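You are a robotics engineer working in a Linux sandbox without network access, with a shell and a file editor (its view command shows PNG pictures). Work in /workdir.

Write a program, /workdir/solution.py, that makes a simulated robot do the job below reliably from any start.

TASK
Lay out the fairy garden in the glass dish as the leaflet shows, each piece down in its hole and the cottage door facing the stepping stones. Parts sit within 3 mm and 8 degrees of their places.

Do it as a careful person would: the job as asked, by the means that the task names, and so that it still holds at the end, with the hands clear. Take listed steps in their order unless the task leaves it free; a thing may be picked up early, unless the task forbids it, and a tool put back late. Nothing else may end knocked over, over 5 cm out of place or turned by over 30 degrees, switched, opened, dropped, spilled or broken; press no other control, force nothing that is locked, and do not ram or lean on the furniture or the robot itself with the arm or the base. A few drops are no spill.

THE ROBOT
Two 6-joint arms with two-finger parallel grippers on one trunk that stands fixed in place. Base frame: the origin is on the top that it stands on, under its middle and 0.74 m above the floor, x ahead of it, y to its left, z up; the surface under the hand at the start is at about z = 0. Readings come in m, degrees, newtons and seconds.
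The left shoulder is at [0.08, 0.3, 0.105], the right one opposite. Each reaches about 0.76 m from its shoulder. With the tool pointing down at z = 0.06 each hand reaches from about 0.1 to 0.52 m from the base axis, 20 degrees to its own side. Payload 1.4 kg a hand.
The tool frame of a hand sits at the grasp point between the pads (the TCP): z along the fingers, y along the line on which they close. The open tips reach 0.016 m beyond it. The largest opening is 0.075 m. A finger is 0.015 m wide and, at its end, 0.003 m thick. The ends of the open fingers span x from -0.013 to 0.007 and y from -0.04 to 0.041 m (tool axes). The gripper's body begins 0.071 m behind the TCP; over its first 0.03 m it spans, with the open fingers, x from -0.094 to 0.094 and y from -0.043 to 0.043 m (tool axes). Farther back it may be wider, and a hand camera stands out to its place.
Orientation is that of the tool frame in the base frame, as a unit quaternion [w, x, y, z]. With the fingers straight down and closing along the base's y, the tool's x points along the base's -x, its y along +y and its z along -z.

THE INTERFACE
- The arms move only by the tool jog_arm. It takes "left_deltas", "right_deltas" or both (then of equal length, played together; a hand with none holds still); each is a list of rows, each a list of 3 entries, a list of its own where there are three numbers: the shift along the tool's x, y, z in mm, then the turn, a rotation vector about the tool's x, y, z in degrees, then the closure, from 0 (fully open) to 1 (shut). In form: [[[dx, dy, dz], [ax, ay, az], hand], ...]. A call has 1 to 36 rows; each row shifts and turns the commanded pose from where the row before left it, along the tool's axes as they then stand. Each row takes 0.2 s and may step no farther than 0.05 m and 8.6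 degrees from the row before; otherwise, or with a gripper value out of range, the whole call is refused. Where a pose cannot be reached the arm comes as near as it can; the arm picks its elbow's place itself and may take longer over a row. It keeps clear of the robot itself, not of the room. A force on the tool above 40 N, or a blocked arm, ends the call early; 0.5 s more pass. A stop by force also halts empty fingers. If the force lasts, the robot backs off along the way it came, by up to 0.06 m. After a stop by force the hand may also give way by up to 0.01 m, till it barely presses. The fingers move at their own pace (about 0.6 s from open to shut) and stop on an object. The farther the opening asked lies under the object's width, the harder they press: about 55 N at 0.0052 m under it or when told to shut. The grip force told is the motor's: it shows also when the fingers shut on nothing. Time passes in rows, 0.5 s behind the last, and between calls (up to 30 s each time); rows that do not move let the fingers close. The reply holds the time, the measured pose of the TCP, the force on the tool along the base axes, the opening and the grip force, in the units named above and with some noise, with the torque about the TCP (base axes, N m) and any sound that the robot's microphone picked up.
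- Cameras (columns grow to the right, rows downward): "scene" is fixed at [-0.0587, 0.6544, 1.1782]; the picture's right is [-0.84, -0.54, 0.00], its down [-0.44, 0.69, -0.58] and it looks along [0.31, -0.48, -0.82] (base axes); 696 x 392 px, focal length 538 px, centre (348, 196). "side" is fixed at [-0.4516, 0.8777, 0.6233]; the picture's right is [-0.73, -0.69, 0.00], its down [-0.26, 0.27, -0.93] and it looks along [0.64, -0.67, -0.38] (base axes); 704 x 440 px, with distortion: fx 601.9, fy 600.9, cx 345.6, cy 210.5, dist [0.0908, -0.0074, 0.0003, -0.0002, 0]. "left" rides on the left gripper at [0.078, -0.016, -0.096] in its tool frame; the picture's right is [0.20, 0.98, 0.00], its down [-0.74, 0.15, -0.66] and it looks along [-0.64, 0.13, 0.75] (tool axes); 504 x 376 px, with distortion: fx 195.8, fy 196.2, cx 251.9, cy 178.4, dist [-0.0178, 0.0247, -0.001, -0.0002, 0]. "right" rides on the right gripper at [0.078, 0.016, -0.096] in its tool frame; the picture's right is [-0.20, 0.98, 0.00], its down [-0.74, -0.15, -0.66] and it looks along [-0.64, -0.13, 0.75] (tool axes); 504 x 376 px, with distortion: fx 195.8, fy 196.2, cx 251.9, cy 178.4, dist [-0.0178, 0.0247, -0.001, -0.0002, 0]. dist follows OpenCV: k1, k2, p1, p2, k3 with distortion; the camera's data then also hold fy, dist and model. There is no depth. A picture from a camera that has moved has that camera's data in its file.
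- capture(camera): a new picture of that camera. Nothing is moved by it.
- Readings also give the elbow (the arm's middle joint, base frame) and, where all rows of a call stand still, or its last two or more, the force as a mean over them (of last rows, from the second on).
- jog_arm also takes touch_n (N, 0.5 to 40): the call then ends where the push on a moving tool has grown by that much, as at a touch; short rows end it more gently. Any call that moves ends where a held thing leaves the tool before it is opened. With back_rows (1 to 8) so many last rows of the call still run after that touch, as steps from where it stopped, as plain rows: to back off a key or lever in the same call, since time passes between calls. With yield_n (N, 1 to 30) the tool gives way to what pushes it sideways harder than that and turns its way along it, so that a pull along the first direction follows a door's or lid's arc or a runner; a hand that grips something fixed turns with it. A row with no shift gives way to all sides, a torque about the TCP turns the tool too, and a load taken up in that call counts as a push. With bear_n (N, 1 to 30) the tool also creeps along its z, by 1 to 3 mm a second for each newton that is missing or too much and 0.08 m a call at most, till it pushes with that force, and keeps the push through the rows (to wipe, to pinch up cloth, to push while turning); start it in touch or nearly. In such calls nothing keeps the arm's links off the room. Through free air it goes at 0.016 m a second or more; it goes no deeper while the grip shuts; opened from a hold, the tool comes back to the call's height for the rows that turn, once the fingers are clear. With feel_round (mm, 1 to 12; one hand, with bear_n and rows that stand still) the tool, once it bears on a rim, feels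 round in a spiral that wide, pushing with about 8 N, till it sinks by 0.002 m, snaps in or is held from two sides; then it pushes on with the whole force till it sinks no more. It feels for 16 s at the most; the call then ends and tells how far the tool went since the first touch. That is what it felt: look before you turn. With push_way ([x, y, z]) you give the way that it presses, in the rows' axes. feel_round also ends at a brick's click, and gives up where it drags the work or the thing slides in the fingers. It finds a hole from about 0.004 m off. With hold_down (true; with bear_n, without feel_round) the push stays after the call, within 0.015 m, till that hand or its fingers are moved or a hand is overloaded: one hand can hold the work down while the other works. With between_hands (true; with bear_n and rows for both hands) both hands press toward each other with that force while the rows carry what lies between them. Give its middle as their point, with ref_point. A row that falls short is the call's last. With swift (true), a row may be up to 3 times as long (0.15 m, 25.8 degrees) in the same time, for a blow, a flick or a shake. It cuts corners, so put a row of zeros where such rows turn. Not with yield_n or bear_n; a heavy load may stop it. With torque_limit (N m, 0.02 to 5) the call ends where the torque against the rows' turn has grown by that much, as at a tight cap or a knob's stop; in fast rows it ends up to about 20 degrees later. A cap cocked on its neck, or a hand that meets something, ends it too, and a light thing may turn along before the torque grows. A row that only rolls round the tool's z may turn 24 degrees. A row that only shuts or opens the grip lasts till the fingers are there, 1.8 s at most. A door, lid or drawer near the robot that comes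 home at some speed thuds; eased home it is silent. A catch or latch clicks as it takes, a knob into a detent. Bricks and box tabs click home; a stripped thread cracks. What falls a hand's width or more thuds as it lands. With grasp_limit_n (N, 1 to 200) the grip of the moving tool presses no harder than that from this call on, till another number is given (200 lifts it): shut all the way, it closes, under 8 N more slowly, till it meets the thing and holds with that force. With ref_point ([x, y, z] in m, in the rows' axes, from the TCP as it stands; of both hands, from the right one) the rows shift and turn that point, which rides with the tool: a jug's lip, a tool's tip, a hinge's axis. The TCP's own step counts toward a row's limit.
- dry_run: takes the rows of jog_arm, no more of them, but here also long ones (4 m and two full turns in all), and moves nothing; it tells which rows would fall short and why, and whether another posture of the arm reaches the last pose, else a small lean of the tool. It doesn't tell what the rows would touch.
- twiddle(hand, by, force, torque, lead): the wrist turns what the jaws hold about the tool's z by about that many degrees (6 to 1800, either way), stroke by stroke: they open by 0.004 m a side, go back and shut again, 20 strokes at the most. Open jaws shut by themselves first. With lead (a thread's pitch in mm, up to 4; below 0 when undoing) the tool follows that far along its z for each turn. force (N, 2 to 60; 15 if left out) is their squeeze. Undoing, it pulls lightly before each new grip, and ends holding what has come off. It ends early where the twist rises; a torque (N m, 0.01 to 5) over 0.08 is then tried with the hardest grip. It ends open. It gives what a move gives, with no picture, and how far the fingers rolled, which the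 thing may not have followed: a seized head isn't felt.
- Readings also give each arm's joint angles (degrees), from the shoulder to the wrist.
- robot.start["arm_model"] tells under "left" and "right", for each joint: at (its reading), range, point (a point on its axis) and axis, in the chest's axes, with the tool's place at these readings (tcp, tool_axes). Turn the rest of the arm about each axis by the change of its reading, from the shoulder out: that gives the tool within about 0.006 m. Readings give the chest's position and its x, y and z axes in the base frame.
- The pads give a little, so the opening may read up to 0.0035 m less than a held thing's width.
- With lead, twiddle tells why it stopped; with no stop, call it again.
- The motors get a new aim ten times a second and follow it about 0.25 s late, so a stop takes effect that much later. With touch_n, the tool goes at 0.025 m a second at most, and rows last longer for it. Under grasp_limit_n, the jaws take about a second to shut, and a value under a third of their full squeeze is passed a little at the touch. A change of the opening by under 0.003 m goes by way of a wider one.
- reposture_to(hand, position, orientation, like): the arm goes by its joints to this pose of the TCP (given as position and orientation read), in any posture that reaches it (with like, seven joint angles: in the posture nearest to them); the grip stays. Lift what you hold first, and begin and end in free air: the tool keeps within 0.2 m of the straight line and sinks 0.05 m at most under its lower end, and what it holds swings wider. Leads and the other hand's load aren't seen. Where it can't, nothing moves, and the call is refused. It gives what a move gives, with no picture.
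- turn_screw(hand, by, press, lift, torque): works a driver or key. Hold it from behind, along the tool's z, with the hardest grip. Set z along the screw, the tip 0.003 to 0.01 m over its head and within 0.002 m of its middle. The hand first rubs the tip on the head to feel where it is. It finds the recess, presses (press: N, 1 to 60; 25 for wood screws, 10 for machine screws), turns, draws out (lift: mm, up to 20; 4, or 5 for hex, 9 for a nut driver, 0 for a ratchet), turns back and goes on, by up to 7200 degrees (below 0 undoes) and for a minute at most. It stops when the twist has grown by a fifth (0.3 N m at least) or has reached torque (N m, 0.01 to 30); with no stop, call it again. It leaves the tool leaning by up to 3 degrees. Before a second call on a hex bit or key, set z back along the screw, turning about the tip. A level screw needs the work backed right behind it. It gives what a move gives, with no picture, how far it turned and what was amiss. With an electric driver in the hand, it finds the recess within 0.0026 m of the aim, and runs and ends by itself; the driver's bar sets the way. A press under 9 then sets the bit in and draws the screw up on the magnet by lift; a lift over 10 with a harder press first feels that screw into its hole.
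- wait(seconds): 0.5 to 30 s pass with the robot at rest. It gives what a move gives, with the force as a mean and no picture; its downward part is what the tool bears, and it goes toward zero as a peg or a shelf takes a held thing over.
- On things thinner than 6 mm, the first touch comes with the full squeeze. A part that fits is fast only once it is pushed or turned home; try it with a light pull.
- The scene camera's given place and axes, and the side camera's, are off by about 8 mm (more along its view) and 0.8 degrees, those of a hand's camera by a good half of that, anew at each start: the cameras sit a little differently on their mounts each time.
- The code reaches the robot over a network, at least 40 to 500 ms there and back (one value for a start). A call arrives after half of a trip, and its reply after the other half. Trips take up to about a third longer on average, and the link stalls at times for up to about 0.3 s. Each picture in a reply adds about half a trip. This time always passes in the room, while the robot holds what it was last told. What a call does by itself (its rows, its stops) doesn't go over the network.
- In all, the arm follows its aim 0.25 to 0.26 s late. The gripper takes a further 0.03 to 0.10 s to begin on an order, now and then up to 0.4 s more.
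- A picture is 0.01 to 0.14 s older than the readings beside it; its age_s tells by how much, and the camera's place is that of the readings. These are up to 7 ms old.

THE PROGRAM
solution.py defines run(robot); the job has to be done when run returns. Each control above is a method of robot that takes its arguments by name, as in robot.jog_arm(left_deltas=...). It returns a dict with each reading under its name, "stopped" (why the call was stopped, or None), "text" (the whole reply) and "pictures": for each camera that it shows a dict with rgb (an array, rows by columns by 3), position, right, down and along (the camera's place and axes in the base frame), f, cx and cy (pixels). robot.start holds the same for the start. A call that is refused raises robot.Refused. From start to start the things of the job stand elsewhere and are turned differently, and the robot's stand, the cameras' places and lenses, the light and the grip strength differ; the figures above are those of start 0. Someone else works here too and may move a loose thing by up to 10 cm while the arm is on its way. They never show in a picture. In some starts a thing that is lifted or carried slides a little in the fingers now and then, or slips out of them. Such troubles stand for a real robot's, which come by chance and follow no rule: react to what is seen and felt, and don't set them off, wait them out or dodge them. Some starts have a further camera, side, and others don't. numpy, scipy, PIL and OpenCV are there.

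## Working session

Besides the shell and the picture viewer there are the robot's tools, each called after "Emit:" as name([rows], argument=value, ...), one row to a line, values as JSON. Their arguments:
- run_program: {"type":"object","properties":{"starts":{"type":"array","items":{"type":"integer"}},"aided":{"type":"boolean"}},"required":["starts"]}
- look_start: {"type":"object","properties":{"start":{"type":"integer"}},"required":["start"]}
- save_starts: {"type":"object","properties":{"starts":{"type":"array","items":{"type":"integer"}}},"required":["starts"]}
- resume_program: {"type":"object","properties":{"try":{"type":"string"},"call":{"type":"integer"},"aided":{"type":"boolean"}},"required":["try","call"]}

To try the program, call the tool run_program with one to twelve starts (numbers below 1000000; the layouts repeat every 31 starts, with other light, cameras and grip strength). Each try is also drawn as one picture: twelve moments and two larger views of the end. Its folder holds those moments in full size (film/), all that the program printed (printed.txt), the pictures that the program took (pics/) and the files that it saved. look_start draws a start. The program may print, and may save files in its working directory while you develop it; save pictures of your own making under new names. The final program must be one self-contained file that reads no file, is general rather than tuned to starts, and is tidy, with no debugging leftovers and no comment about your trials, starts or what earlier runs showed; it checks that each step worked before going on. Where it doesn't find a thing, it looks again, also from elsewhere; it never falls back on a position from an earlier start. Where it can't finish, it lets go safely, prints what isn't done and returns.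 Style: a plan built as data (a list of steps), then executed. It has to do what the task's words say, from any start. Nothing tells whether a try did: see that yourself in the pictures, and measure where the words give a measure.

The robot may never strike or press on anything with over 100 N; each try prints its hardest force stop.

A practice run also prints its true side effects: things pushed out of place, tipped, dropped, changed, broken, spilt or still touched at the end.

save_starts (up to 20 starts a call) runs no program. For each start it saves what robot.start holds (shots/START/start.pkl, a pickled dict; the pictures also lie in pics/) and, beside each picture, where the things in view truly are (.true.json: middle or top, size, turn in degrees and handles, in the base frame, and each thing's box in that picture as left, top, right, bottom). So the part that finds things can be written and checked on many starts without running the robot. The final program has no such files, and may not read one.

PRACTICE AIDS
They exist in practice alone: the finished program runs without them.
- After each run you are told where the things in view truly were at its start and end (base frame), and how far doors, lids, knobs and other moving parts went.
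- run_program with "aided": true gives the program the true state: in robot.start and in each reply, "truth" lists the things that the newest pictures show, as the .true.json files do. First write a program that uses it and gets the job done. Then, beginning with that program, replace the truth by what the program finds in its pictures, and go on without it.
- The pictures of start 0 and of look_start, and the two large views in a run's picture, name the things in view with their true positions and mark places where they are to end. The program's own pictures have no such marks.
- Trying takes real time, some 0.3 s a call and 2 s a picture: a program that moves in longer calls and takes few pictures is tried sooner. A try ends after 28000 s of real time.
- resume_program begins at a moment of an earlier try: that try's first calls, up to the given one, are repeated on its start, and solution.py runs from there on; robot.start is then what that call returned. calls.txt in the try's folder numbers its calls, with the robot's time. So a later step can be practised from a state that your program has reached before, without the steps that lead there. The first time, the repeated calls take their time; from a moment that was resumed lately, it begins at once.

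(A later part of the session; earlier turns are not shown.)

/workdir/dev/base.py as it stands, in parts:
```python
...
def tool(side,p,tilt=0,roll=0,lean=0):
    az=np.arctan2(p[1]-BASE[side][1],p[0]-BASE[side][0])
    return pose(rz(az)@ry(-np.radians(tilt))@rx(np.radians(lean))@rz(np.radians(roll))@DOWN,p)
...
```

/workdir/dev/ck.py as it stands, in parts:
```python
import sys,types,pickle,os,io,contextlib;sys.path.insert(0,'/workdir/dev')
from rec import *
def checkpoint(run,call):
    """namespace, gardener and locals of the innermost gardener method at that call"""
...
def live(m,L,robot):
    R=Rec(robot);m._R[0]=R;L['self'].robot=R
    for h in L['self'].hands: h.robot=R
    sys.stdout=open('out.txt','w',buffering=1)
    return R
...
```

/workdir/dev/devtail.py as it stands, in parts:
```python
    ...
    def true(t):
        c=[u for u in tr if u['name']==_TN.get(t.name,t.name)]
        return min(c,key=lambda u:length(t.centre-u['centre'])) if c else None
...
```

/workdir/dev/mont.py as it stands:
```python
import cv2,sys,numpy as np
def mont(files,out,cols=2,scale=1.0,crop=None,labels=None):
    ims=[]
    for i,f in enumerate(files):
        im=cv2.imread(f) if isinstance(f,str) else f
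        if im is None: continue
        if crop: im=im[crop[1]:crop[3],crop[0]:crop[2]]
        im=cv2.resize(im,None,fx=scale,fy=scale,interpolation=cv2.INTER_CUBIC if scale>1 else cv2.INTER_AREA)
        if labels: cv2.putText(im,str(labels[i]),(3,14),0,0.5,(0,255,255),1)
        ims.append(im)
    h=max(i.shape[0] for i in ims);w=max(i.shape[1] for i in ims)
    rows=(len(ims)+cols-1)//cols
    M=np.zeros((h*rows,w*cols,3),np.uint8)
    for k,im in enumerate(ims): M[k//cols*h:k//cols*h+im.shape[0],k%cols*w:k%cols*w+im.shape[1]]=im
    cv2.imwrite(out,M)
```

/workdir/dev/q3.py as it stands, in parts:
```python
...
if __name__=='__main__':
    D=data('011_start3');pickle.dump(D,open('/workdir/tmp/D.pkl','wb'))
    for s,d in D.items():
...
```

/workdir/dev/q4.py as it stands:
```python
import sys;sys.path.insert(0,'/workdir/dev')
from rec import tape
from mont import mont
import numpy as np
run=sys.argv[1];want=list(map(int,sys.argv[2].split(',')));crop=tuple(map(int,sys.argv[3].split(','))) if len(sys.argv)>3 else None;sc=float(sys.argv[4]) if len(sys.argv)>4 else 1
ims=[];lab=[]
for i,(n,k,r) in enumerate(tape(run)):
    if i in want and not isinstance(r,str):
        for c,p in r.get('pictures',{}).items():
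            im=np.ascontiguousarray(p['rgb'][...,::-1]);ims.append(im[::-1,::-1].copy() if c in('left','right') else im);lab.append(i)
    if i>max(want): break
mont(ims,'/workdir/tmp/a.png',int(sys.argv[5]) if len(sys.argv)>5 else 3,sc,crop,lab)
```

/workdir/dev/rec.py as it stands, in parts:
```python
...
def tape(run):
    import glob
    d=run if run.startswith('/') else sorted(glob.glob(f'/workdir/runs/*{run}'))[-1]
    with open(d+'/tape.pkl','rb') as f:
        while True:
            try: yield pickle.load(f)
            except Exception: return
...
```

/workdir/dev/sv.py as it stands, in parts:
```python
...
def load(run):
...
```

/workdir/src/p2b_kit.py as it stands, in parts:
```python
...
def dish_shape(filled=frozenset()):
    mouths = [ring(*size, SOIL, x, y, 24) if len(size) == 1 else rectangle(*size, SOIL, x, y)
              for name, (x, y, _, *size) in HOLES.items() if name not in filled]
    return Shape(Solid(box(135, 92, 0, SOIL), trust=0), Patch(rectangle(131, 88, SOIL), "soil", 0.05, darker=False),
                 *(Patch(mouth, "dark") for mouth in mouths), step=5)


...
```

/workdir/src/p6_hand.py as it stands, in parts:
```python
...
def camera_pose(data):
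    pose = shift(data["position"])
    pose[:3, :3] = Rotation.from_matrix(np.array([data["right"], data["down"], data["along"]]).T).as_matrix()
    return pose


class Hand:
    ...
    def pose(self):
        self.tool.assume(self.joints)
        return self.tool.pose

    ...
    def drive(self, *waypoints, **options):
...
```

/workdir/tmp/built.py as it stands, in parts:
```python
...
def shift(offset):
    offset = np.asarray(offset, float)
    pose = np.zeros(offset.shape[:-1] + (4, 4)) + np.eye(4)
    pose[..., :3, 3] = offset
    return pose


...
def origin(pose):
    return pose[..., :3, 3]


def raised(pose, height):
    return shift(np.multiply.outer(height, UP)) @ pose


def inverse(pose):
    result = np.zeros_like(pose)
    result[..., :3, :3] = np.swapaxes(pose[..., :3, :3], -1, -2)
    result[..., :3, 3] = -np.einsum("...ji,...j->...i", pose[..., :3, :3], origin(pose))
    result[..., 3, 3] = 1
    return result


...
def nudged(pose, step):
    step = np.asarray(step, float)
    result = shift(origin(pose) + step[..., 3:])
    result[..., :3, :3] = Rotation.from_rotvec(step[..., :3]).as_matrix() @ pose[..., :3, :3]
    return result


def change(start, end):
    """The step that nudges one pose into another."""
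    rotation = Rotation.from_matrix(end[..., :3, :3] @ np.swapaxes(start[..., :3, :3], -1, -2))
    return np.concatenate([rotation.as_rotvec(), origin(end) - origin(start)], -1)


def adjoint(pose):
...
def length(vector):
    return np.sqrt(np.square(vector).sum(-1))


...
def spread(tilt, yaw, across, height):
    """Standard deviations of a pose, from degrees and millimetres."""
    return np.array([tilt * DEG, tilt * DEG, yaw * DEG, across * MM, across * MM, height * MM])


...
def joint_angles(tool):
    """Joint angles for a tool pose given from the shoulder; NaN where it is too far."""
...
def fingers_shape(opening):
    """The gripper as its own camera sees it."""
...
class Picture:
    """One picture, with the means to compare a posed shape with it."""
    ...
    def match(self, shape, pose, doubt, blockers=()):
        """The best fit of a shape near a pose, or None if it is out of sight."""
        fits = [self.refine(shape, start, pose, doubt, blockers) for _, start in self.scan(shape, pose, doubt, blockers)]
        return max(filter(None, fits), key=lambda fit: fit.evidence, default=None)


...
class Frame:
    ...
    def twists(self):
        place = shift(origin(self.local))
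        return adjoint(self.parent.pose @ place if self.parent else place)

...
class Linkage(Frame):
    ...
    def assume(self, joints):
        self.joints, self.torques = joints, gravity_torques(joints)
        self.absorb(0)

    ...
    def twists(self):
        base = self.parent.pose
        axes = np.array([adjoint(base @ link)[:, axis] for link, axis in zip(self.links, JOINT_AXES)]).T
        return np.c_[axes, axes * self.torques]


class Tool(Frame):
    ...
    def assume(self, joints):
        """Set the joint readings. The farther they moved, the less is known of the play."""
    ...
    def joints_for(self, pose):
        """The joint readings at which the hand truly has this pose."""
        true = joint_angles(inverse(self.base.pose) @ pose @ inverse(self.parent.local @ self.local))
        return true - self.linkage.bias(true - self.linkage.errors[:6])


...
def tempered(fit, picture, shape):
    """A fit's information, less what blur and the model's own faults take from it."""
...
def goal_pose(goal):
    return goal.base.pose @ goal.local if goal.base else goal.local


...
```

View /workdir/tmp/a.png

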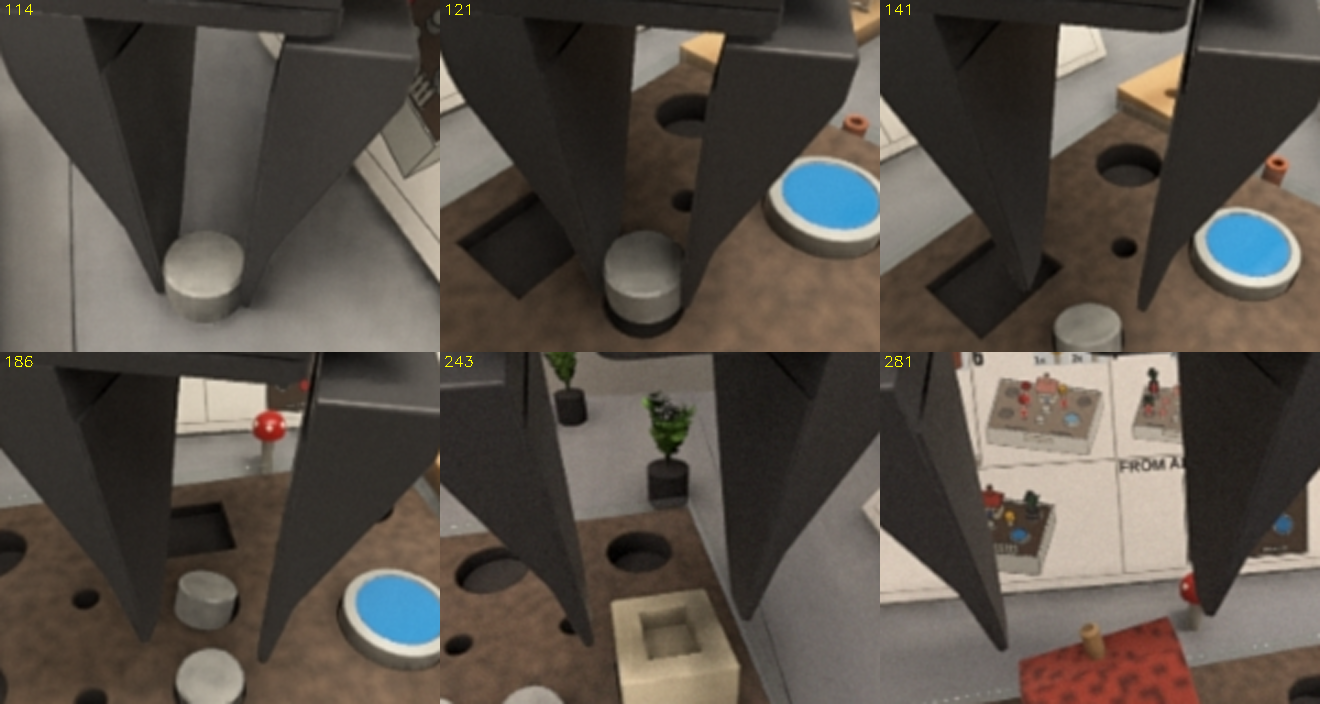

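```bash
cd /workdir; cat > solution.py <<'E'
import sys;sys.path.insert(0,'/workdir/dev')
from ck import *
import numpy as np,traceback
def run(robot):
    m,L=checkpoint('011_start3',121 if 'left' in robot.start.get('pictures',{}) and 'right' not in robot.start['pictures'] else 218);R=live(m,L,robot);globals().update({k:v for k,v in m.__dict__.items() if k not in('run',) and not k.startswith('__')})
    hand,piece,goal=L['hand'],L['piece'],L['goal']
    def target(dx,dy,h): return shift(np.array([dx,dy,h-2])*MM)@raised(goal_pose(goal),goal.depth)
    def run_up(arm):
        hand.tool.assume(hand.joints)
        tw=(adjoint(shift(-origin(piece.pose)))@hand.tool.linkage.twists())[2:5,:6]
        arm=np.array(arm)*DEG
        return np.r_[arm,np.linalg.solve(tw[:,3:],-tw[:,:3]@arm)]
    rng=np.random.default_rng(0)
    try:
      for arm,prof in (((1.2,-1.8,-2),(1,1,0)),((1.2,-1.8,-2),(1,1,.5,0)),((1.2,-1.8,-2),(1,1,.66,.33,0)),((1.8,-2.7,-3),(1,1,.5,0)),((1.5,-2,0),(1,1,.5,0)),((1.5,0,-4),(1,1,.5,0)),((0,0,-4),(1,1,.5,0)),((1.2,-1.8,-2),(1,1,.4,-.3,.25,-.2,.15,-.1,.05,0))):
        o=[]
        for i in range(12):
            P=target(*rng.uniform(-2.5,2.5,3)+(0,0,10));q=hand.tool.joints_for(P@inverse(piece.local));ex=run_up(arm)
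            hand.drive(*(q+np.outer(prof,ex)))
            o.append(np.r_[change(P,hand.pose@piece.local)/spread(1,1,1,1),(hand.aim-hand.joints)/DEG])
        o=np.array(o[1:]);np.set_printoptions(precision=2)
        print(arm,prof,'\n  mean',o.mean(0)[2:6],o.mean(0)[6:],'\n  std ',o.std(0)[2:6],o.std(0)[6:])
    except Exception: traceback.print_exc(file=sys.stdout)
E
```

```text
(no output)
```

Emit:
resume_program(try="011_start3", call=121)

```text
start 3: the program ran to its end; ended at 304 s after 96 calls; force stops 0; side effects: fg stone0 is still touched; picture: runs/014_start3/film.png
truly, at the start (base frame, m): planting dish middle [0.281, -0.006, 0.028], turned -83.0 degrees; stepping stone middle [0.433, 0.028, 0.008], turned 109.0 degrees; stepping stone middle [0.497, 0.37, 0.008], turned 116.0 degrees; toy pond middle [0.454, 0.275, 0.008], turned -31.0 degrees; moss plug middle [0.155, 0.318, 0.018], turned -53.0 degrees; toy cottage middle [0.298, -0.304, 0.021], turned 180.0 degrees; button fern middle [0.347, 0.222, 0.041], turned -125.0 degrees; button fern middle [0.253, 0.394, 0.041], turned -24.0 degrees; red toadstool middle [0.452, -0.063, 0.023], turned 110.0 degrees; red toadstool middle [0.268, -0.24, 0.023], turned 176.0 degrees; yellow toadstool middle [0.47, -0.409, 0.023], turned -132.0 degrees; picket fence middle [0.405, -0.33, 0.03], turned 0.0 degrees; picket fence middle [0.405, -0.365, 0.03], turned 0.0 degrees; cottage roof middle [0.2, -0.421, 0.021], turned 89.0 degrees; chimney pot middle [0.304, -0.192, 0.01], turned 34.0 degrees; ornament holder middle [0.405, -0.28, 0.01], turned -90.0 degrees
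truly, at the end (base frame, m): planting dish middle [0.281, -0.006, 0.028], turned -83.0 degrees; stepping stone middle [0.281, -0.012, 0.072], turned -10.0 degrees; stepping stone middle [0.497, 0.37, 0.008], turned 116.0 degrees; toy pond middle [0.265, -0.086, 0.052], turned 160.0 degrees; moss plug middle [0.155, 0.318, 0.018], turned -53.0 degrees; toy cottage middle [0.298, -0.304, 0.021], turned 180.0 degrees; button fern middle [0.347, 0.222, 0.041], turned -125.0 degrees; button fern middle [0.253, 0.394, 0.041], turned -24.0 degrees; red toadstool middle [0.452, -0.063, 0.023], turned 110.0 degrees; red toadstool middle [0.268, -0.24, 0.023], turned 176.0 degrees; yellow toadstool middle [0.47, -0.409, 0.023], turned -132.0 degrees; picket fence middle [0.405, -0.33, 0.03], turned 0.0 degrees; picket fence middle [0.405, -0.365, 0.03], turned 0.0 degrees; cottage roof middle [0.2, -0.421, 0.021], turned 89.0 degrees; chimney pot middle [0.304, -0.192, 0.01], turned 34.0 degrees; glass tube middle [0.395, -0.497, 0.066], turned -90.0 degrees
```

Emit:
resume_program(try="011_start3", call=218)

```text
start 3: the program ran to its end; ended at 389 s after 96 calls; force stops 0; side effects: fg cottage is still touched; picture: runs/015_start3/film.png
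truly, at the start (base frame, m): planting dish middle [0.281, -0.006, 0.028], turned -83.0 degrees; stepping stone middle [0.433, 0.028, 0.008], turned 109.0 degrees; stepping stone middle [0.497, 0.37, 0.008], turned 116.0 degrees; toy pond middle [0.454, 0.275, 0.008], turned -31.0 degrees; moss plug middle [0.155, 0.318, 0.018], turned -53.0 degrees; toy cottage middle [0.298, -0.304, 0.021], turned 180.0 degrees; button fern middle [0.347, 0.222, 0.041], turned -125.0 degrees; button fern middle [0.253, 0.394, 0.041], turned -24.0 degrees; red toadstool middle [0.452, -0.063, 0.023], turned 110.0 degrees; red toadstool middle [0.268, -0.24, 0.023], turned 176.0 degrees; yellow toadstool middle [0.47, -0.409, 0.023], turned -132.0 degrees; picket fence middle [0.405, -0.33, 0.03], turned 0.0 degrees; picket fence middle [0.405, -0.365, 0.03], turned 0.0 degrees; cottage roof middle [0.2, -0.421, 0.021], turned 89.0 degrees; chimney pot middle [0.304, -0.192, 0.01], turned 34.0 degrees; ornament holder middle [0.405, -0.28, 0.01], turned -90.0 degrees
truly, at the end (base frame, m): planting dish middle [0.281, -0.006, 0.028], turned -83.0 degrees; stepping stone middle [0.28, -0.008, 0.055], turned -8.0 degrees; stepping stone middle [0.242, -0.008, 0.052], turned 153.0 degrees; toy pond middle [0.265, -0.086, 0.052], turned 160.0 degrees; moss plug middle [0.155, 0.318, 0.018], turned -53.0 degrees; toy cottage middle [0.33, 0.0, 0.082], turned -83.0 degrees; button fern middle [0.347, 0.222, 0.041], turned -125.0 degrees; button fern middle [0.253, 0.394, 0.041], turned -24.0 degrees; red toadstool middle [0.452, -0.063, 0.023], turned 110.0 degrees; red toadstool middle [0.268, -0.24, 0.023], turned 176.0 degrees; yellow toadstool middle [0.47, -0.409, 0.023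], turned -132.0 degrees; picket fence middle [0.405, -0.33, 0.03], turned 0.0 degrees; picket fence middle [0.405, -0.365, 0.03], turned 0.0 degrees; cottage roof middle [0.2, -0.421, 0.021], turned 89.0 degrees; chimney pot middle [0.304, -0.192, 0.01], turned 34.0 degrees; fairy garden leaflet middle [0.599, -0.019, 0.133], turned -89.0 degrees
```

```bash
cd /workdir; cat runs/014*/out.txt runs/015*/out.txt
```

```text
(1.2, -1.8, -2) (1, 1, 0) 
  mean [0.07 2.01 0.58 7.18] [-0.53  0.56  0.85 -0.79 -0.52 -0.46] 
  std  [0.12 0.53 0.88 1.44] [0.12 0.27 0.24 0.13 0.09 0.21]
(1.2, -1.8, -2) (1, 1, 0.5, 0) 
  mean [-0.10  1.12  0.28  5.16] [-0.38  0.27  0.78 -0.74 -0.52 -0.49] 
  std  [0.14 0.57 0.87 2.69] [0.07 0.28 0.49 0.28 0.12 0.12]
(1.2, -1.8, -2) (1, 1, 0.66, 0.33, 0) 
  mean [0.03 0.84 0.47 5.74] [-0.37  0.33  0.82 -0.85 -0.51 -0.35] 
  std  [0.08 0.50 0.61 2.34] [0.06 0.34 0.23 0.14 0.09 0.08]
(1.8, -2.7, -3) (1, 1, 0.5, 0) 
  mean [-0.10  1.51 -0.45  8.30] [-0.37  0.42  1.33 -1.12 -0.51 -0.47] 
  std  [0.09 0.60 0.71 1.04] [0.09 0.17 0.38 0.30 0.09 0.13]
(1.5, -2, 0) (1, 1, 0.5, 0) 
  mean [-0.09  0.94  0.10  4.44] [-0.34  0.29  0.60 -0.55 -0.51 -0.44] 
  std  [0.14 0.64 0.90 1.17] [0.07 0.18 0.28 0.21 0.10 0.12]
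(1.5, 0, -4) (1, 1, 0.5, 0) 
  mean [0.05 1.27 0.70 1.95] [-0.44 -0.53  1.18 -1.08 -0.52 -0.41] 
  std  [0.11 0.35 0.66 2.30] [0.10 0.26 0.29 0.22 0.10 0.09]
(0, 0, -4) (1, 1, 0.5, 0) 
  mean [ 0.20 -1.17 -0.94  0.30] [ 0.02 -0.88  1.33 -1.16 -0.37  0.20] 
  std  [0.10 0.67 1.01 2.64] [0.12 0.34 0.31 0.17 0.05 0.18]
(1.2, -1.8, -2) (1, 1, 0.4, -0.3, 0.25, -0.2, 0.15, -0.1, 0.05, 0) 
  mean [ 0.08  0.49 -0.01  2.85] [-0.15 -0.00  0.66 -0.59 -0.17 -0.07] 
  std  [0.08 0.64 0.66 1.33] [0.09 0.15 0.35 0.25 0.09 0.09]
(1.2, -1.8, -2) (1, 1, 0) 
  mean [ 0.03 -1.64  0.09  5.11] [-0.38  0.63  0.14 -0.40 -0.45 -0.33] 
  std  [0.18 0.77 1.15 1.74] [0.14 0.18 0.37 0.24 0.09 0.17]
(1.2, -1.8, -2) (1, 1, 0.5, 0) 
  mean [-0.03 -0.48 -0.60  4.62] [-0.25  0.39  0.39 -0.55 -0.55 -0.24] 
  std  [0.15 0.65 0.73 1.83] [0.09 0.21 0.29 0.21 0.10 0.21]
(1.2, -1.8, -2) (1, 1, 0.66, 0.33, 0) 
  mean [-0.09 -0.60 -1.07  4.20] [-0.23  0.53  0.07 -0.36 -0.58 -0.29] 
  std  [0.13 0.44 0.50 1.52] [0.09 0.26 0.32 0.22 0.15 0.13]
(1.8, -2.7, -3) (1, 1, 0.5, 0) 
  mean [-0.06 -0.79 -0.24  6.86] [-0.30  0.79  0.28 -0.49 -0.54 -0.33] 
  std  [0.12 0.87 0.61 0.94] [0.11 0.41 0.64 0.40 0.14 0.16]
(1.5, -2, 0) (1, 1, 0.5, 0) 
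  mean [-0.06 -0.38 -0.56  4.56] [-0.22  0.55  0.13 -0.32 -0.51 -0.25] 
  std  [0.13 0.65 0.74 1.15] [0.14 0.15 0.26 0.25 0.15 0.13]
(1.5, 0, -4) (1, 1, 0.5, 0) 
  mean [-0.02 -1.14 -0.84  0.57] [-0.30 -0.33  0.58 -0.74 -0.56 -0.29] 
  std  [0.12 0.57 0.45 2.80] [0.09 0.28 0.36 0.29 0.12 0.12]
(0, 0, -4) (1, 1, 0.5, 0) 
  mean [ 0.11  0.71 -1.98  1.39] [ 0.01 -0.04  0.31 -0.51 -0.47  0.15] 
  std  [0.07 0.60 0.71 2.70] [0.08 0.30 0.33 0.23 0.07 0.09]
(1.2, -1.8, -2) (1, 1, 0.4, -0.3, 0.25, -0.2, 0.15, -0.1, 0.05, 0) 
  mean [ 0.17 -0.67 -0.48  0.44] [-0.08  0.29 -0.37  0.13 -0.09  0.10] 
  std  [0.07 0.43 0.46 1.19] [0.07 0.15 0.29 0.22 0.08 0.07]
```

```bash
cd /workdir/dev; cat fing.py; cat cal2.py | head -40
```

```text
from core import *
from scipy.optimize import least_squares
def lines(v,w):
    xa,t0,xb,xc,xd,t1,zd,xe,t2,yb,yc=v
    P=np.array([(xc,yc,-50),(xb,yb,16),(xa,yb,16),(xa,t0,16),(xd,t1,zd),(xe,t2,-42)])+[0,w*500,0]
    A=np.vstack([P[:-1],P[:-1]*[1,-1,1]])*MM;B=np.vstack([P[1:],P[1:]*[1,-1,1]])*MM;n=[24,2,1,10,16]*2
    p=np.vstack([a+np.outer((np.arange(k)+1)/(k+1),b-a) for a,b,k in zip(A,B,n)]);t=np.vstack([np.tile(b-a,(k,1)) for a,b,k in zip(A,B,n)])
    return p,t
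def shape(v,w):
    xa,t0,xb,xc,xd,t1,zd,xe,t2,yb,yc=v;bk=lambda z:xb+(xc-xb)*(16-z)/66
    lv=lambda x,t,z:[(x,0,z),(x,t,z),(bk(z),0,z),(bk(z),t,z)]
    S=[np.array(lv(xa,t0,16)+lv(xd,t1,zd)),np.array(lv(xd,t1,zd)+lv(xe,t2,-42))]
    return Shape(*[Solid((s+[0,w*500,0])*[1,m,1],'dark') for s in S for m in(1,-1)])
v=np.array([7,2,0,-55,6,4.5,-8,5,19,0,0.]);G=[];B=Belief()
for s in(2,33,16):
    L=[p for p in pickle.load(open(f'/workdir/runs/004_start{s}/log.pkl','rb')) if p['tag']=='jaw' and p['w']>.01]
    for h in('left','right'): G.append((h,[(p,p['w']) for p in L if p['side']==h][::-1]))
for s in range(3,40):
    d=pickle.load(open(f'/workdir/shots/{s}/start.pkl','rb'))
    for h in('left','right'): G.append((h,[(d['pictures'][h],.075)]))
D=[];sh=shape(v,.075)
for h,L in G:
    cam=Frame(Belief(),None,mount(h),spread(.45,.45,3.5,3.5));tool=Frame(cam.belief,None,np.eye(4),np.zeros(6));pics=[(Picture(p,cam),w) for p,w in L];p=pics[0][0];p.white=np.full(3,170,np.float32)
    A,S=cam.belief.relation(tool,cam);f=p.match(sh,tool.pose,S);cam.belief.correct(A,f.information,f.pull);del p.responses,p.paints
    D.append([h,change(mount(h),cam.local),pics,f.score])
print(np.array([d[3] for d in D]))
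sg=spread(.45,.45,3.5,3.5)
for reach in(3,2,1.5,1.5):
    M=[]
    for h,x,pics,_ in D:
        m=[]
        for p,w in pics:
            p.camera.local=nudged(mount(h),x);p.refresh();P,t=lines(v,w);u=p.project(P);n=unit((p.project(P+.01*t)-u)[:,::-1]*(-1,1))
            o,c=p.nearest_edges(Outline(P,u,n,0,np.zeros(len(P))),reach);m.append((p,w,u+n*o[:,None],n,c))
        M.append(m)
    def res(v,h,x,m):
        o=[]
        for p,w,e,n,c in m:
            p.camera.local=nudged(mount(h),x);p.refresh();o.append(((p.project(lines(v,w)[0])-e)*n).sum(1)*c/.3)
        return np.concatenate(o)
    for it in range(3):
        N=len(v)+6*len(D);H=np.zeros((N,N));b=np.zeros(N);R=[]
        for k,(d,m) in enumerate(zip(D,M)):
            r=res(v,d[0],d[1],m);J=np.array([(res(v+e*1e-3,d[0],d[1],m)-r)/1e-3 for e in np.eye(len(v))]+[(res(v,d[0],d[1]+e*sg*1e-3,m)-r)/1e-3 for e in np.eye(6)]).T
            w=1/(1+(r/reach*1.5)**2);i=np.r_[np.arange(len(v)),len(v)+6*k+np.arange(6)];H[np.ix_(i,i)]+=(J.T*w)@J+np.diag([1e-4]*len(v)+[1]*6);b[i]-=(J.T*w)@r+np.r_[0*v,d[1]/sg];R.append(r)
        s=np.linalg.solve(H,b);v+=s[:len(v)]
        for k,d in enumerate(D): d[1]=d[1]+s[len(v)+6*k:][:6]*sg
    print(v,np.median(abs(np.concatenate(R)))*.3)
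print(np.sqrt(np.diag(np.linalg.inv(H)))[:len(v)])
for h in('left','right'):
    X_=np.array([d[1] for d in D if d[0]==h])/spread(1,1,1,1);print(h,X_.mean(0),X_.std(0))
print(np.array([d[1] for d in D[:6]])/spread(1,1,1,1))
from cal import *
from scipy.optimize import least_squares
import os
if not os.path.exists('../tmp/M.pkl'):
    M=[]
    for r in('004_start2','004_start33','004_start16'):
        B,T,P,dish=calibrate(r,3,0)
        for h in T:
            F=[f for f in B.frames if f.parent is T[h]];mt=inverse(F[1].local)@F[0].local;m=[]
            for p in P:
                if p.d['side']==h and p.d['tag']=='dish':
                    p.refresh();f=p.refine(DS,dish.pose,dish.pose,np.diag(spread(2,2,9,9)**2),[]);m.append((p.joints,dish.pose@inverse(f.pose)@p.pose@inverse(mt),joint_angles(shift(-SHOULDER[h])@p.d['cmd'])))
            M.append((h,dish.pose,*map(np.array,zip(*m))))
    pickle.dump(M,open('../tmp/M.pkl','wb'))
M=pickle.load(open('../tmp/M.pkl','rb'))
bl={'off':(6,2),'br':(3,1),'bt':(3,10),'comp':(6,.4),'tt':(3,4),'tr':(3,.3),'scale':(1,2),'sgn':(6,.4),'gain':(6,2),'fr':(6,.3),'link':(12,3)}
def run(use,show):
    sig=np.concatenate([np.full(*bl[b]) for b in use]);RR=[];O=[]
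    for h,D,q,T,qc in M:
        g=gravity_torques(q)
        def un(x):
            d={b:np.zeros(bl[b][0]) for b in bl};k=0
            for b in use: d[b]=(x*sig)[k:k+bl[b][0]];k+=bl[b][0]
            return d
        def res(x):
            d=un(x);qq=q+(d['off']+d['comp']*g+d['sgn']*np.tanh(g/.05))*DEG+d['gain']/100*(q-q.mean(0))+d['fr']*(q-qc);Ls=link_poses(qq);C=Ls[-1].copy()
            C[:,:3,3]+=sum(Ls[k+1][:,:3,:3]@d['link'][3*k:3*k+3]*MM for k in range(4))
            C=nudged(shift(SHOULDER[h]),np.r_[d['br']*DEG,d['bt']*MM])@C@nudged(np.eye(4),np.r_[d['tr']*DEG,d['tt']*MM])
            U=T.copy();U[:,:3,3]+=(origin(T@mount(h))-origin(D)-[0,0,.052])*d['scale']/100
            return change(C,U)/spread(1,1,1,1)
        r=least_squares(lambda x:np.r_[(res(x)/[.12,.12,.12,.4,.4,.4]).ravel(),x],np.zeros(len(sig)));RR.append(res(r.x));O.append(np.concatenate([un(r.x)[b] for b in show]))
    print(use[3:],np.sqrt((np.vstack(RR)**2).mean(0)));print(np.array(O)[[0,1,4,5]])
b=['off','br','bt','comp']
for e in(['tt'],['scale'],['tt','scale'],['sgn'],['gain'],['tt','sgn'],['tt','fr'],['tt','gain']): run(b+e,e)
```

```bash
cd /workdir/dev; cat > q5.py <<'E'
from ck import *
m,L=checkpoint('011_start3',727);globals().update({k:v for k,v in m.__dict__.items() if not k.startswith('__')})
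g=L['self'];W=g.world;H={h.side:h for h in g.hands};np.set_printoptions(precision=2)
placed={'pond':93,'door stone':141,'gate stone':186,'cottage':243,'right toadstool':390,'left toadstool':431,'front toadstool':482,'left fern':537,'right fern':591,'moss':637,'left fence':688}
acc={};w={}
for i,(n,k,r) in enumerate(tape('011_start3')):
    if isinstance(r,str): continue
    for s in H:
        if s+'_gripper_width' in r: w[s]=r[s+'_gripper_width']
    if n=='capture' and k['camera'] in H and i>=93:
        h=H[k['camera']];d=r['pictures'][h.side];q=joint_angles(shift(-SHOULDER[h.side])@camera_pose(d)@inverse(h.mount));p=Picture(d,h.camera,q,fingers_shape(round(w[h.side]/MM)))
        if length(p.eye-W.dish.centre)>.3: continue
        sh=dish_shape(frozenset(s for s,c in placed.items() if c-30<i));bl=[(t.shape,t.pose) for t in W.pieces if placed.get(t.seat,999)-30<i]
        f=p.match(sh,W.dish.pose,np.diag(spread(.5,.5,2,2)**2),bl)
        if not f or f.score<.5 or f.shown<.4: continue
        for t in W.pieces:
            if placed.get(t.seat,999)<=i and t.seat not in('cottage','door stone'):
                P=f.pose@t.local;e=p.match(t.shape,P,np.diag(spread(.1,.3,1.5,1.5)**2),[(sh,f.pose)]+[b for b in bl if b[0] is not t.shape])
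                if e and e.score>.4 and e.shown>.3:
                    I,b=tempered(e,p,t.shape);a=acc.setdefault(t.seat,[np.diag(spread(.1,.3,5,5)**-2),np.zeros(6),0,t]);a[0]+=I;a[1]+=b;a[2]+=1
for s,(I,b,n,t) in acc.items():
    x=np.linalg.solve(I,b);P=inverse(W.dish.pose)@nudged(t.pose,x);print(s,n,origin(P)/MM,np.sqrt(np.diag(np.linalg.inv(I)))[3:]/MM)
E
python q5.py
```

```text
pond 17 [ 77.29 -25.20  45.27] [0.06 0.07 0.09]
gate stone 26 [ -2.17 -39.44  45.64] [0.07 0.07 0.11]
left toadstool 6 [-48.22  14.77  38.47] [0.25 0.30 0.37]
right toadstool 5 [48.40 16.04 41.51] [0.34 0.13 0.37]
front toadstool 3 [-46.60 -35.38  37.67] [0.29 0.37 0.42]
left fern 6 [-96.95  49.24  35.97] [0.21 0.16 0.25]
moss 2 [-99.15 -26.01  39.30] [0.27 0.32 0.58]
right fern 2 [93.91 52.83 34.60] [0.73 0.33 0.62]
```

```bash
cd /workdir; cat dev/feas.py dev/sv.py dev/truth.py; python - <<'E'
import json,glob
for s in range(31):
    seen={}
    for f in glob.glob(f'/workdir/shots/{s}/pics/*.true.json'):
        d=json.load(open(f));d=d if isinstance(d,list) else d.get('things',d)
        for u in d: seen[(u['name'],tuple(u['centre']))]=u
    o=[(n,c,u['tilt'],u['foot_top_z'][0]) for (n,c),u in seen.items() if (u['tilt']>2 or u['foot_top_z'][0]>.002) and any(k in n for k in('toadstool','stone','pond','fern','moss','cottage','chimney'))]
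    if o: print(s,o)
E
```

```text
from sv import *
from truth import truth
class R: pass
SE=[('pond','pond'),('stone','door stone'),('stone','gate stone'),('cottage','cottage'),('roof',0),('chimney',1),('yellow toadstool','right toadstool'),('red toadstool','left toadstool'),('red toadstool','front toadstool'),('fern','left fern'),('fern','right fern'),('moss','moss'),('fence','left fence'),('fence','right fence')]
for s in map(int,sys.argv[1:]):
    r=R();r.start=pickle.load(open(f'/workdir/shots/{s}/start.pkl','rb'));W=World(NAMES);H=[Hand(r,W,h) for h in SHOULDER];tr=truth(s);t0=time.time()
    F=[t for t in tr if t['name']=='picket fence']
    for th in W.things:
        c=[u for u in tr if u['name']==TN.get(th.name,th.name)]
        if c: u=c[0];tr.remove(u);T=shift(u['centre'])@turn(Z,u['yaw']*DEG)@turn(Y,u['tilt']*DEG)@shift(-th.shape.centre);th.put(raised(T,u['foot_top_z'][0]-apply(T,th.shape.corners)[:,2].min()),np.zeros(6))
    if len(F)==2:
        a,b=sorted([np.array(f['centre']) for f in F],key=lambda c:-c[1]);d=unit(b-a);W.holder.put(shift((a-.05*d)*(1,1,0))@turn(Z,np.arctan2(d[1],d[0])),np.zeros(6))
    g=[t for t in tr if t['name']=='glass tube'];o=[];done={}
    if g: c=g[0]['centre'];W.leaflets[0].put(shift([c[0]+.103,c[1]+.497,0]),np.zeros(6));W.clutter|=(abs(TABLE[...,0]-c[0])<.035)&(TABLE[...,1]<c[1]+.025)
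    for n,seat in SE:
        goal=Goal(seat,W.dish,shift(np.r_[HOLES[seat][:2],SOIL-HOLES[seat][2]]*MM),HOLES[seat][2]*MM) if seat in HOLES else Goal(n,done[('cottage','roof')[seat]],shift([0,0,(.033,.03)[seat]]),(.009,.011)[seat])
        ps=[p for p in W.pieces if p.name==n and p.known and not p.seat]
        if not ps: o.append(n[:3]+'?');continue
        p=ps[0];txt=n[:3]+':'
        for k in range(4):
            try: ro=plan_route(H,p,goal,Terrain(W,p))
            except Setback: txt+='FAIL';break
            txt+=f"{ro.hand.side[0]}{np.arccos(-ro.pose[2,2]*.99999)/DEG:.0f}({ro.cost:.0f})";p.local=goal_pose(ro.goal)
            if ro.goal is goal: break
        p.local=goal_pose(goal);p.seat=1;done[n]=p
        if k or 'FAIL' in txt or ro.cost>5: o.append(txt)
    print(s,round(time.time()-t0),'s',' '.join(o),flush=True)
from core import *
from rec import tape
NAMES=['pond','stone','stone','cottage','roof','chimney','yellow toadstool','red toadstool','red toadstool','fern','fern','moss','fence','fence']
TN={'pond':'toy pond','stone':'stepping stone','cottage':'toy cottage','roof':'cottage roof','chimney':'chimney pot','fern':'button fern','moss':'moss plug','fence':'picket fence','dish':'planting dish','holder':'ornament holder','leaflet':'fairy garden leaflet'}
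def load(run):
    W=World(NAMES);B=W.belief;T={h:Tool(B,h) for h in SHOULDER};C={h:Frame(B,T[h],mount(h),spread(.3,.3,4,4)) for h in T};P=[];tr=[]
    for n,k,r in tape(run):
        tr+=r.get('truth',[])
        if n=='capture':
            h=k['camera'];p=r['pictures'][h]
            P.append(Picture(p,C[h],joint_angles(shift(-SHOULDER[h])@camT(p)@inverse(mount(h))),fingers_shape(75)) if h in T else Picture(p,Frame(B,None,camT(p),spread(.5,.5,7,7))))
    for h in T:
        for p in [p for p in P if p.camera is C[h]][:3]:
            p.refresh();A,S=B.relation(T[h],C[h]);f=p.match(p.fingers,T[h].pose,S);B.correct(A,*tempered(f,p,p.fingers))
    return W,P,tr
if __name__=='__main__':
  for run in sys.argv[1:]:
    t=time.time();W,P,tr=load(run);W.take_stock(P);W.map_clutter(P);o=[]
    for th in W.things:
        c=[u for u in tr if u['name']==TN.get(th.name,th.name)]
        if not th.known: o.append(th.name+' LOST')
        elif c: u=min(c,key=lambda u:length(th.centre-u['centre']));o.append(f"{th.name[:5]} {((th.centre-u['centre'])*1000).round().astype(int)}"+(f" y{(np.arctan2(th.pose[1,0],th.pose[0,0])/DEG-u['yaw']+90)%360-90:.0f}" if th.kind.yaws else '')+(f" t{th.tilt/DEG:.0f}/{u['tilt']}" if u['tilt'] or th.tilt>.1 else ''))
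    print(run,round(time.time()-t),'s',' | '.join(o))
import json,glob
def truth(s):
    th=[]
    for f in sorted(glob.glob(f'/workdir/shots/{s}/pics/*.true.json')):
        for t in json.load(open(f))['things']:
            if not any(u['name']==t['name'] and u['centre']==t['centre'] for u in th if 'centre' in u and 'centre' in t): th.append(t)
    return th
1 [('yellow toadstool', (0.219, 0.15, 0.021), 36, -0.007)]
30 [('red toadstool', (0.354, -0.183, 0.01), 77, -0.009)]
```

```bash
cd /workdir; python dev/q4.py 011_start3 643,646,654,662,692,695,355,362,390 150,90,350,280 2.0
```

```text
(no output)
```

View /workdir/tmp/a.png

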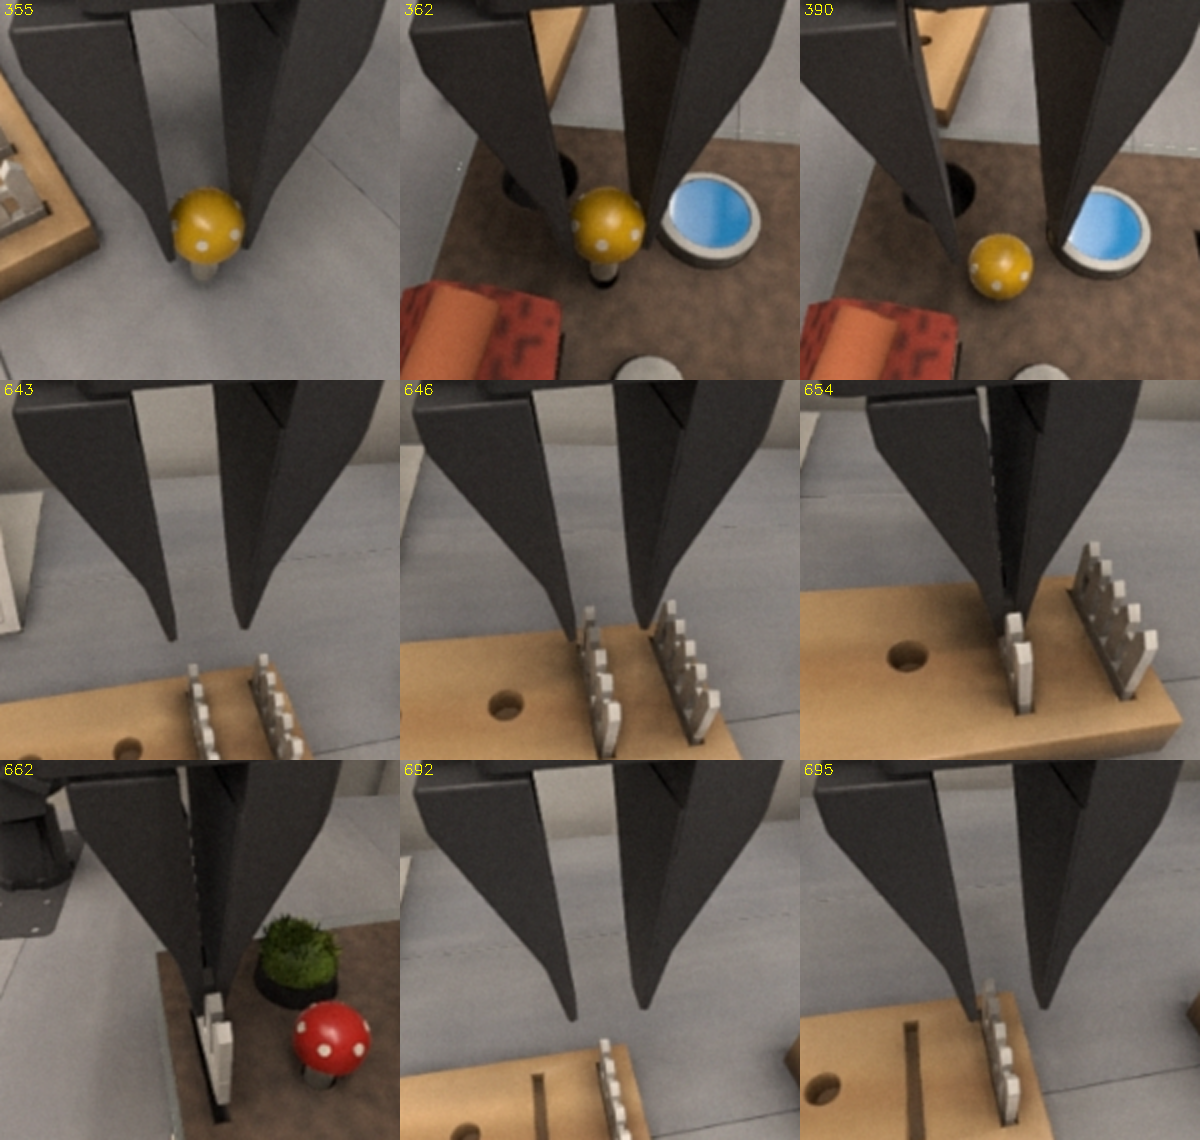

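```bash
cd /workdir; ls; ls src dev runs; wc -l src/*.py; free -m; nproc
```

```text
dev
pics
runs
shots
solution.py
src
start0
tmp
dev:
__pycache__
ba.py
ba2.py
ba3.py
base.py
build.py
cal.py
cal2.py
ck.py
core.py
cu.py
devtail.py
dims.py
feas.py
fing.py
fr.py
fr2.py
geo.py
k0.py
kc.py
kc2.py
kc3.py
kin.py
lay.py
mont.py
q1.py
q2.py
q3.py
q4.py
q5.py
rec.py
sv.py
t1.py
t2.py
truth.py
vis.py

runs:
003_start0
004_start16
004_start2
004_start33
005_start33
005_start5
005_start7
006_start33
007_start16
008_start16
009_start16
010_start1
010_start15
010_start19
010_start21
010_start23
010_start30
011_start3
012_start3
013_start3
014_start3
015_start3

src:
p1_geometry.py
p2_shapes.py
p2b_kit.py
p3_vision.py
p4_belief.py
p5_world.py
p6_hand.py
p7_routes.py
p8_gardener.py
p9_plan.py
  158 src/p1_geometry.py
  161 src/p2_shapes.py
   89 src/p2b_kit.py
  242 src/p3_vision.py
  124 src/p4_belief.py
  258 src/p5_world.py
  282 src/p6_hand.py
  114 src/p7_routes.py
  143 src/p8_gardener.py
   29 src/p9_plan.py
 1600 total
               total        used        free      shared  buff/cache   available
Mem:            3984         342        3516          13         345        3642
Swap:              0           0           0
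2
```

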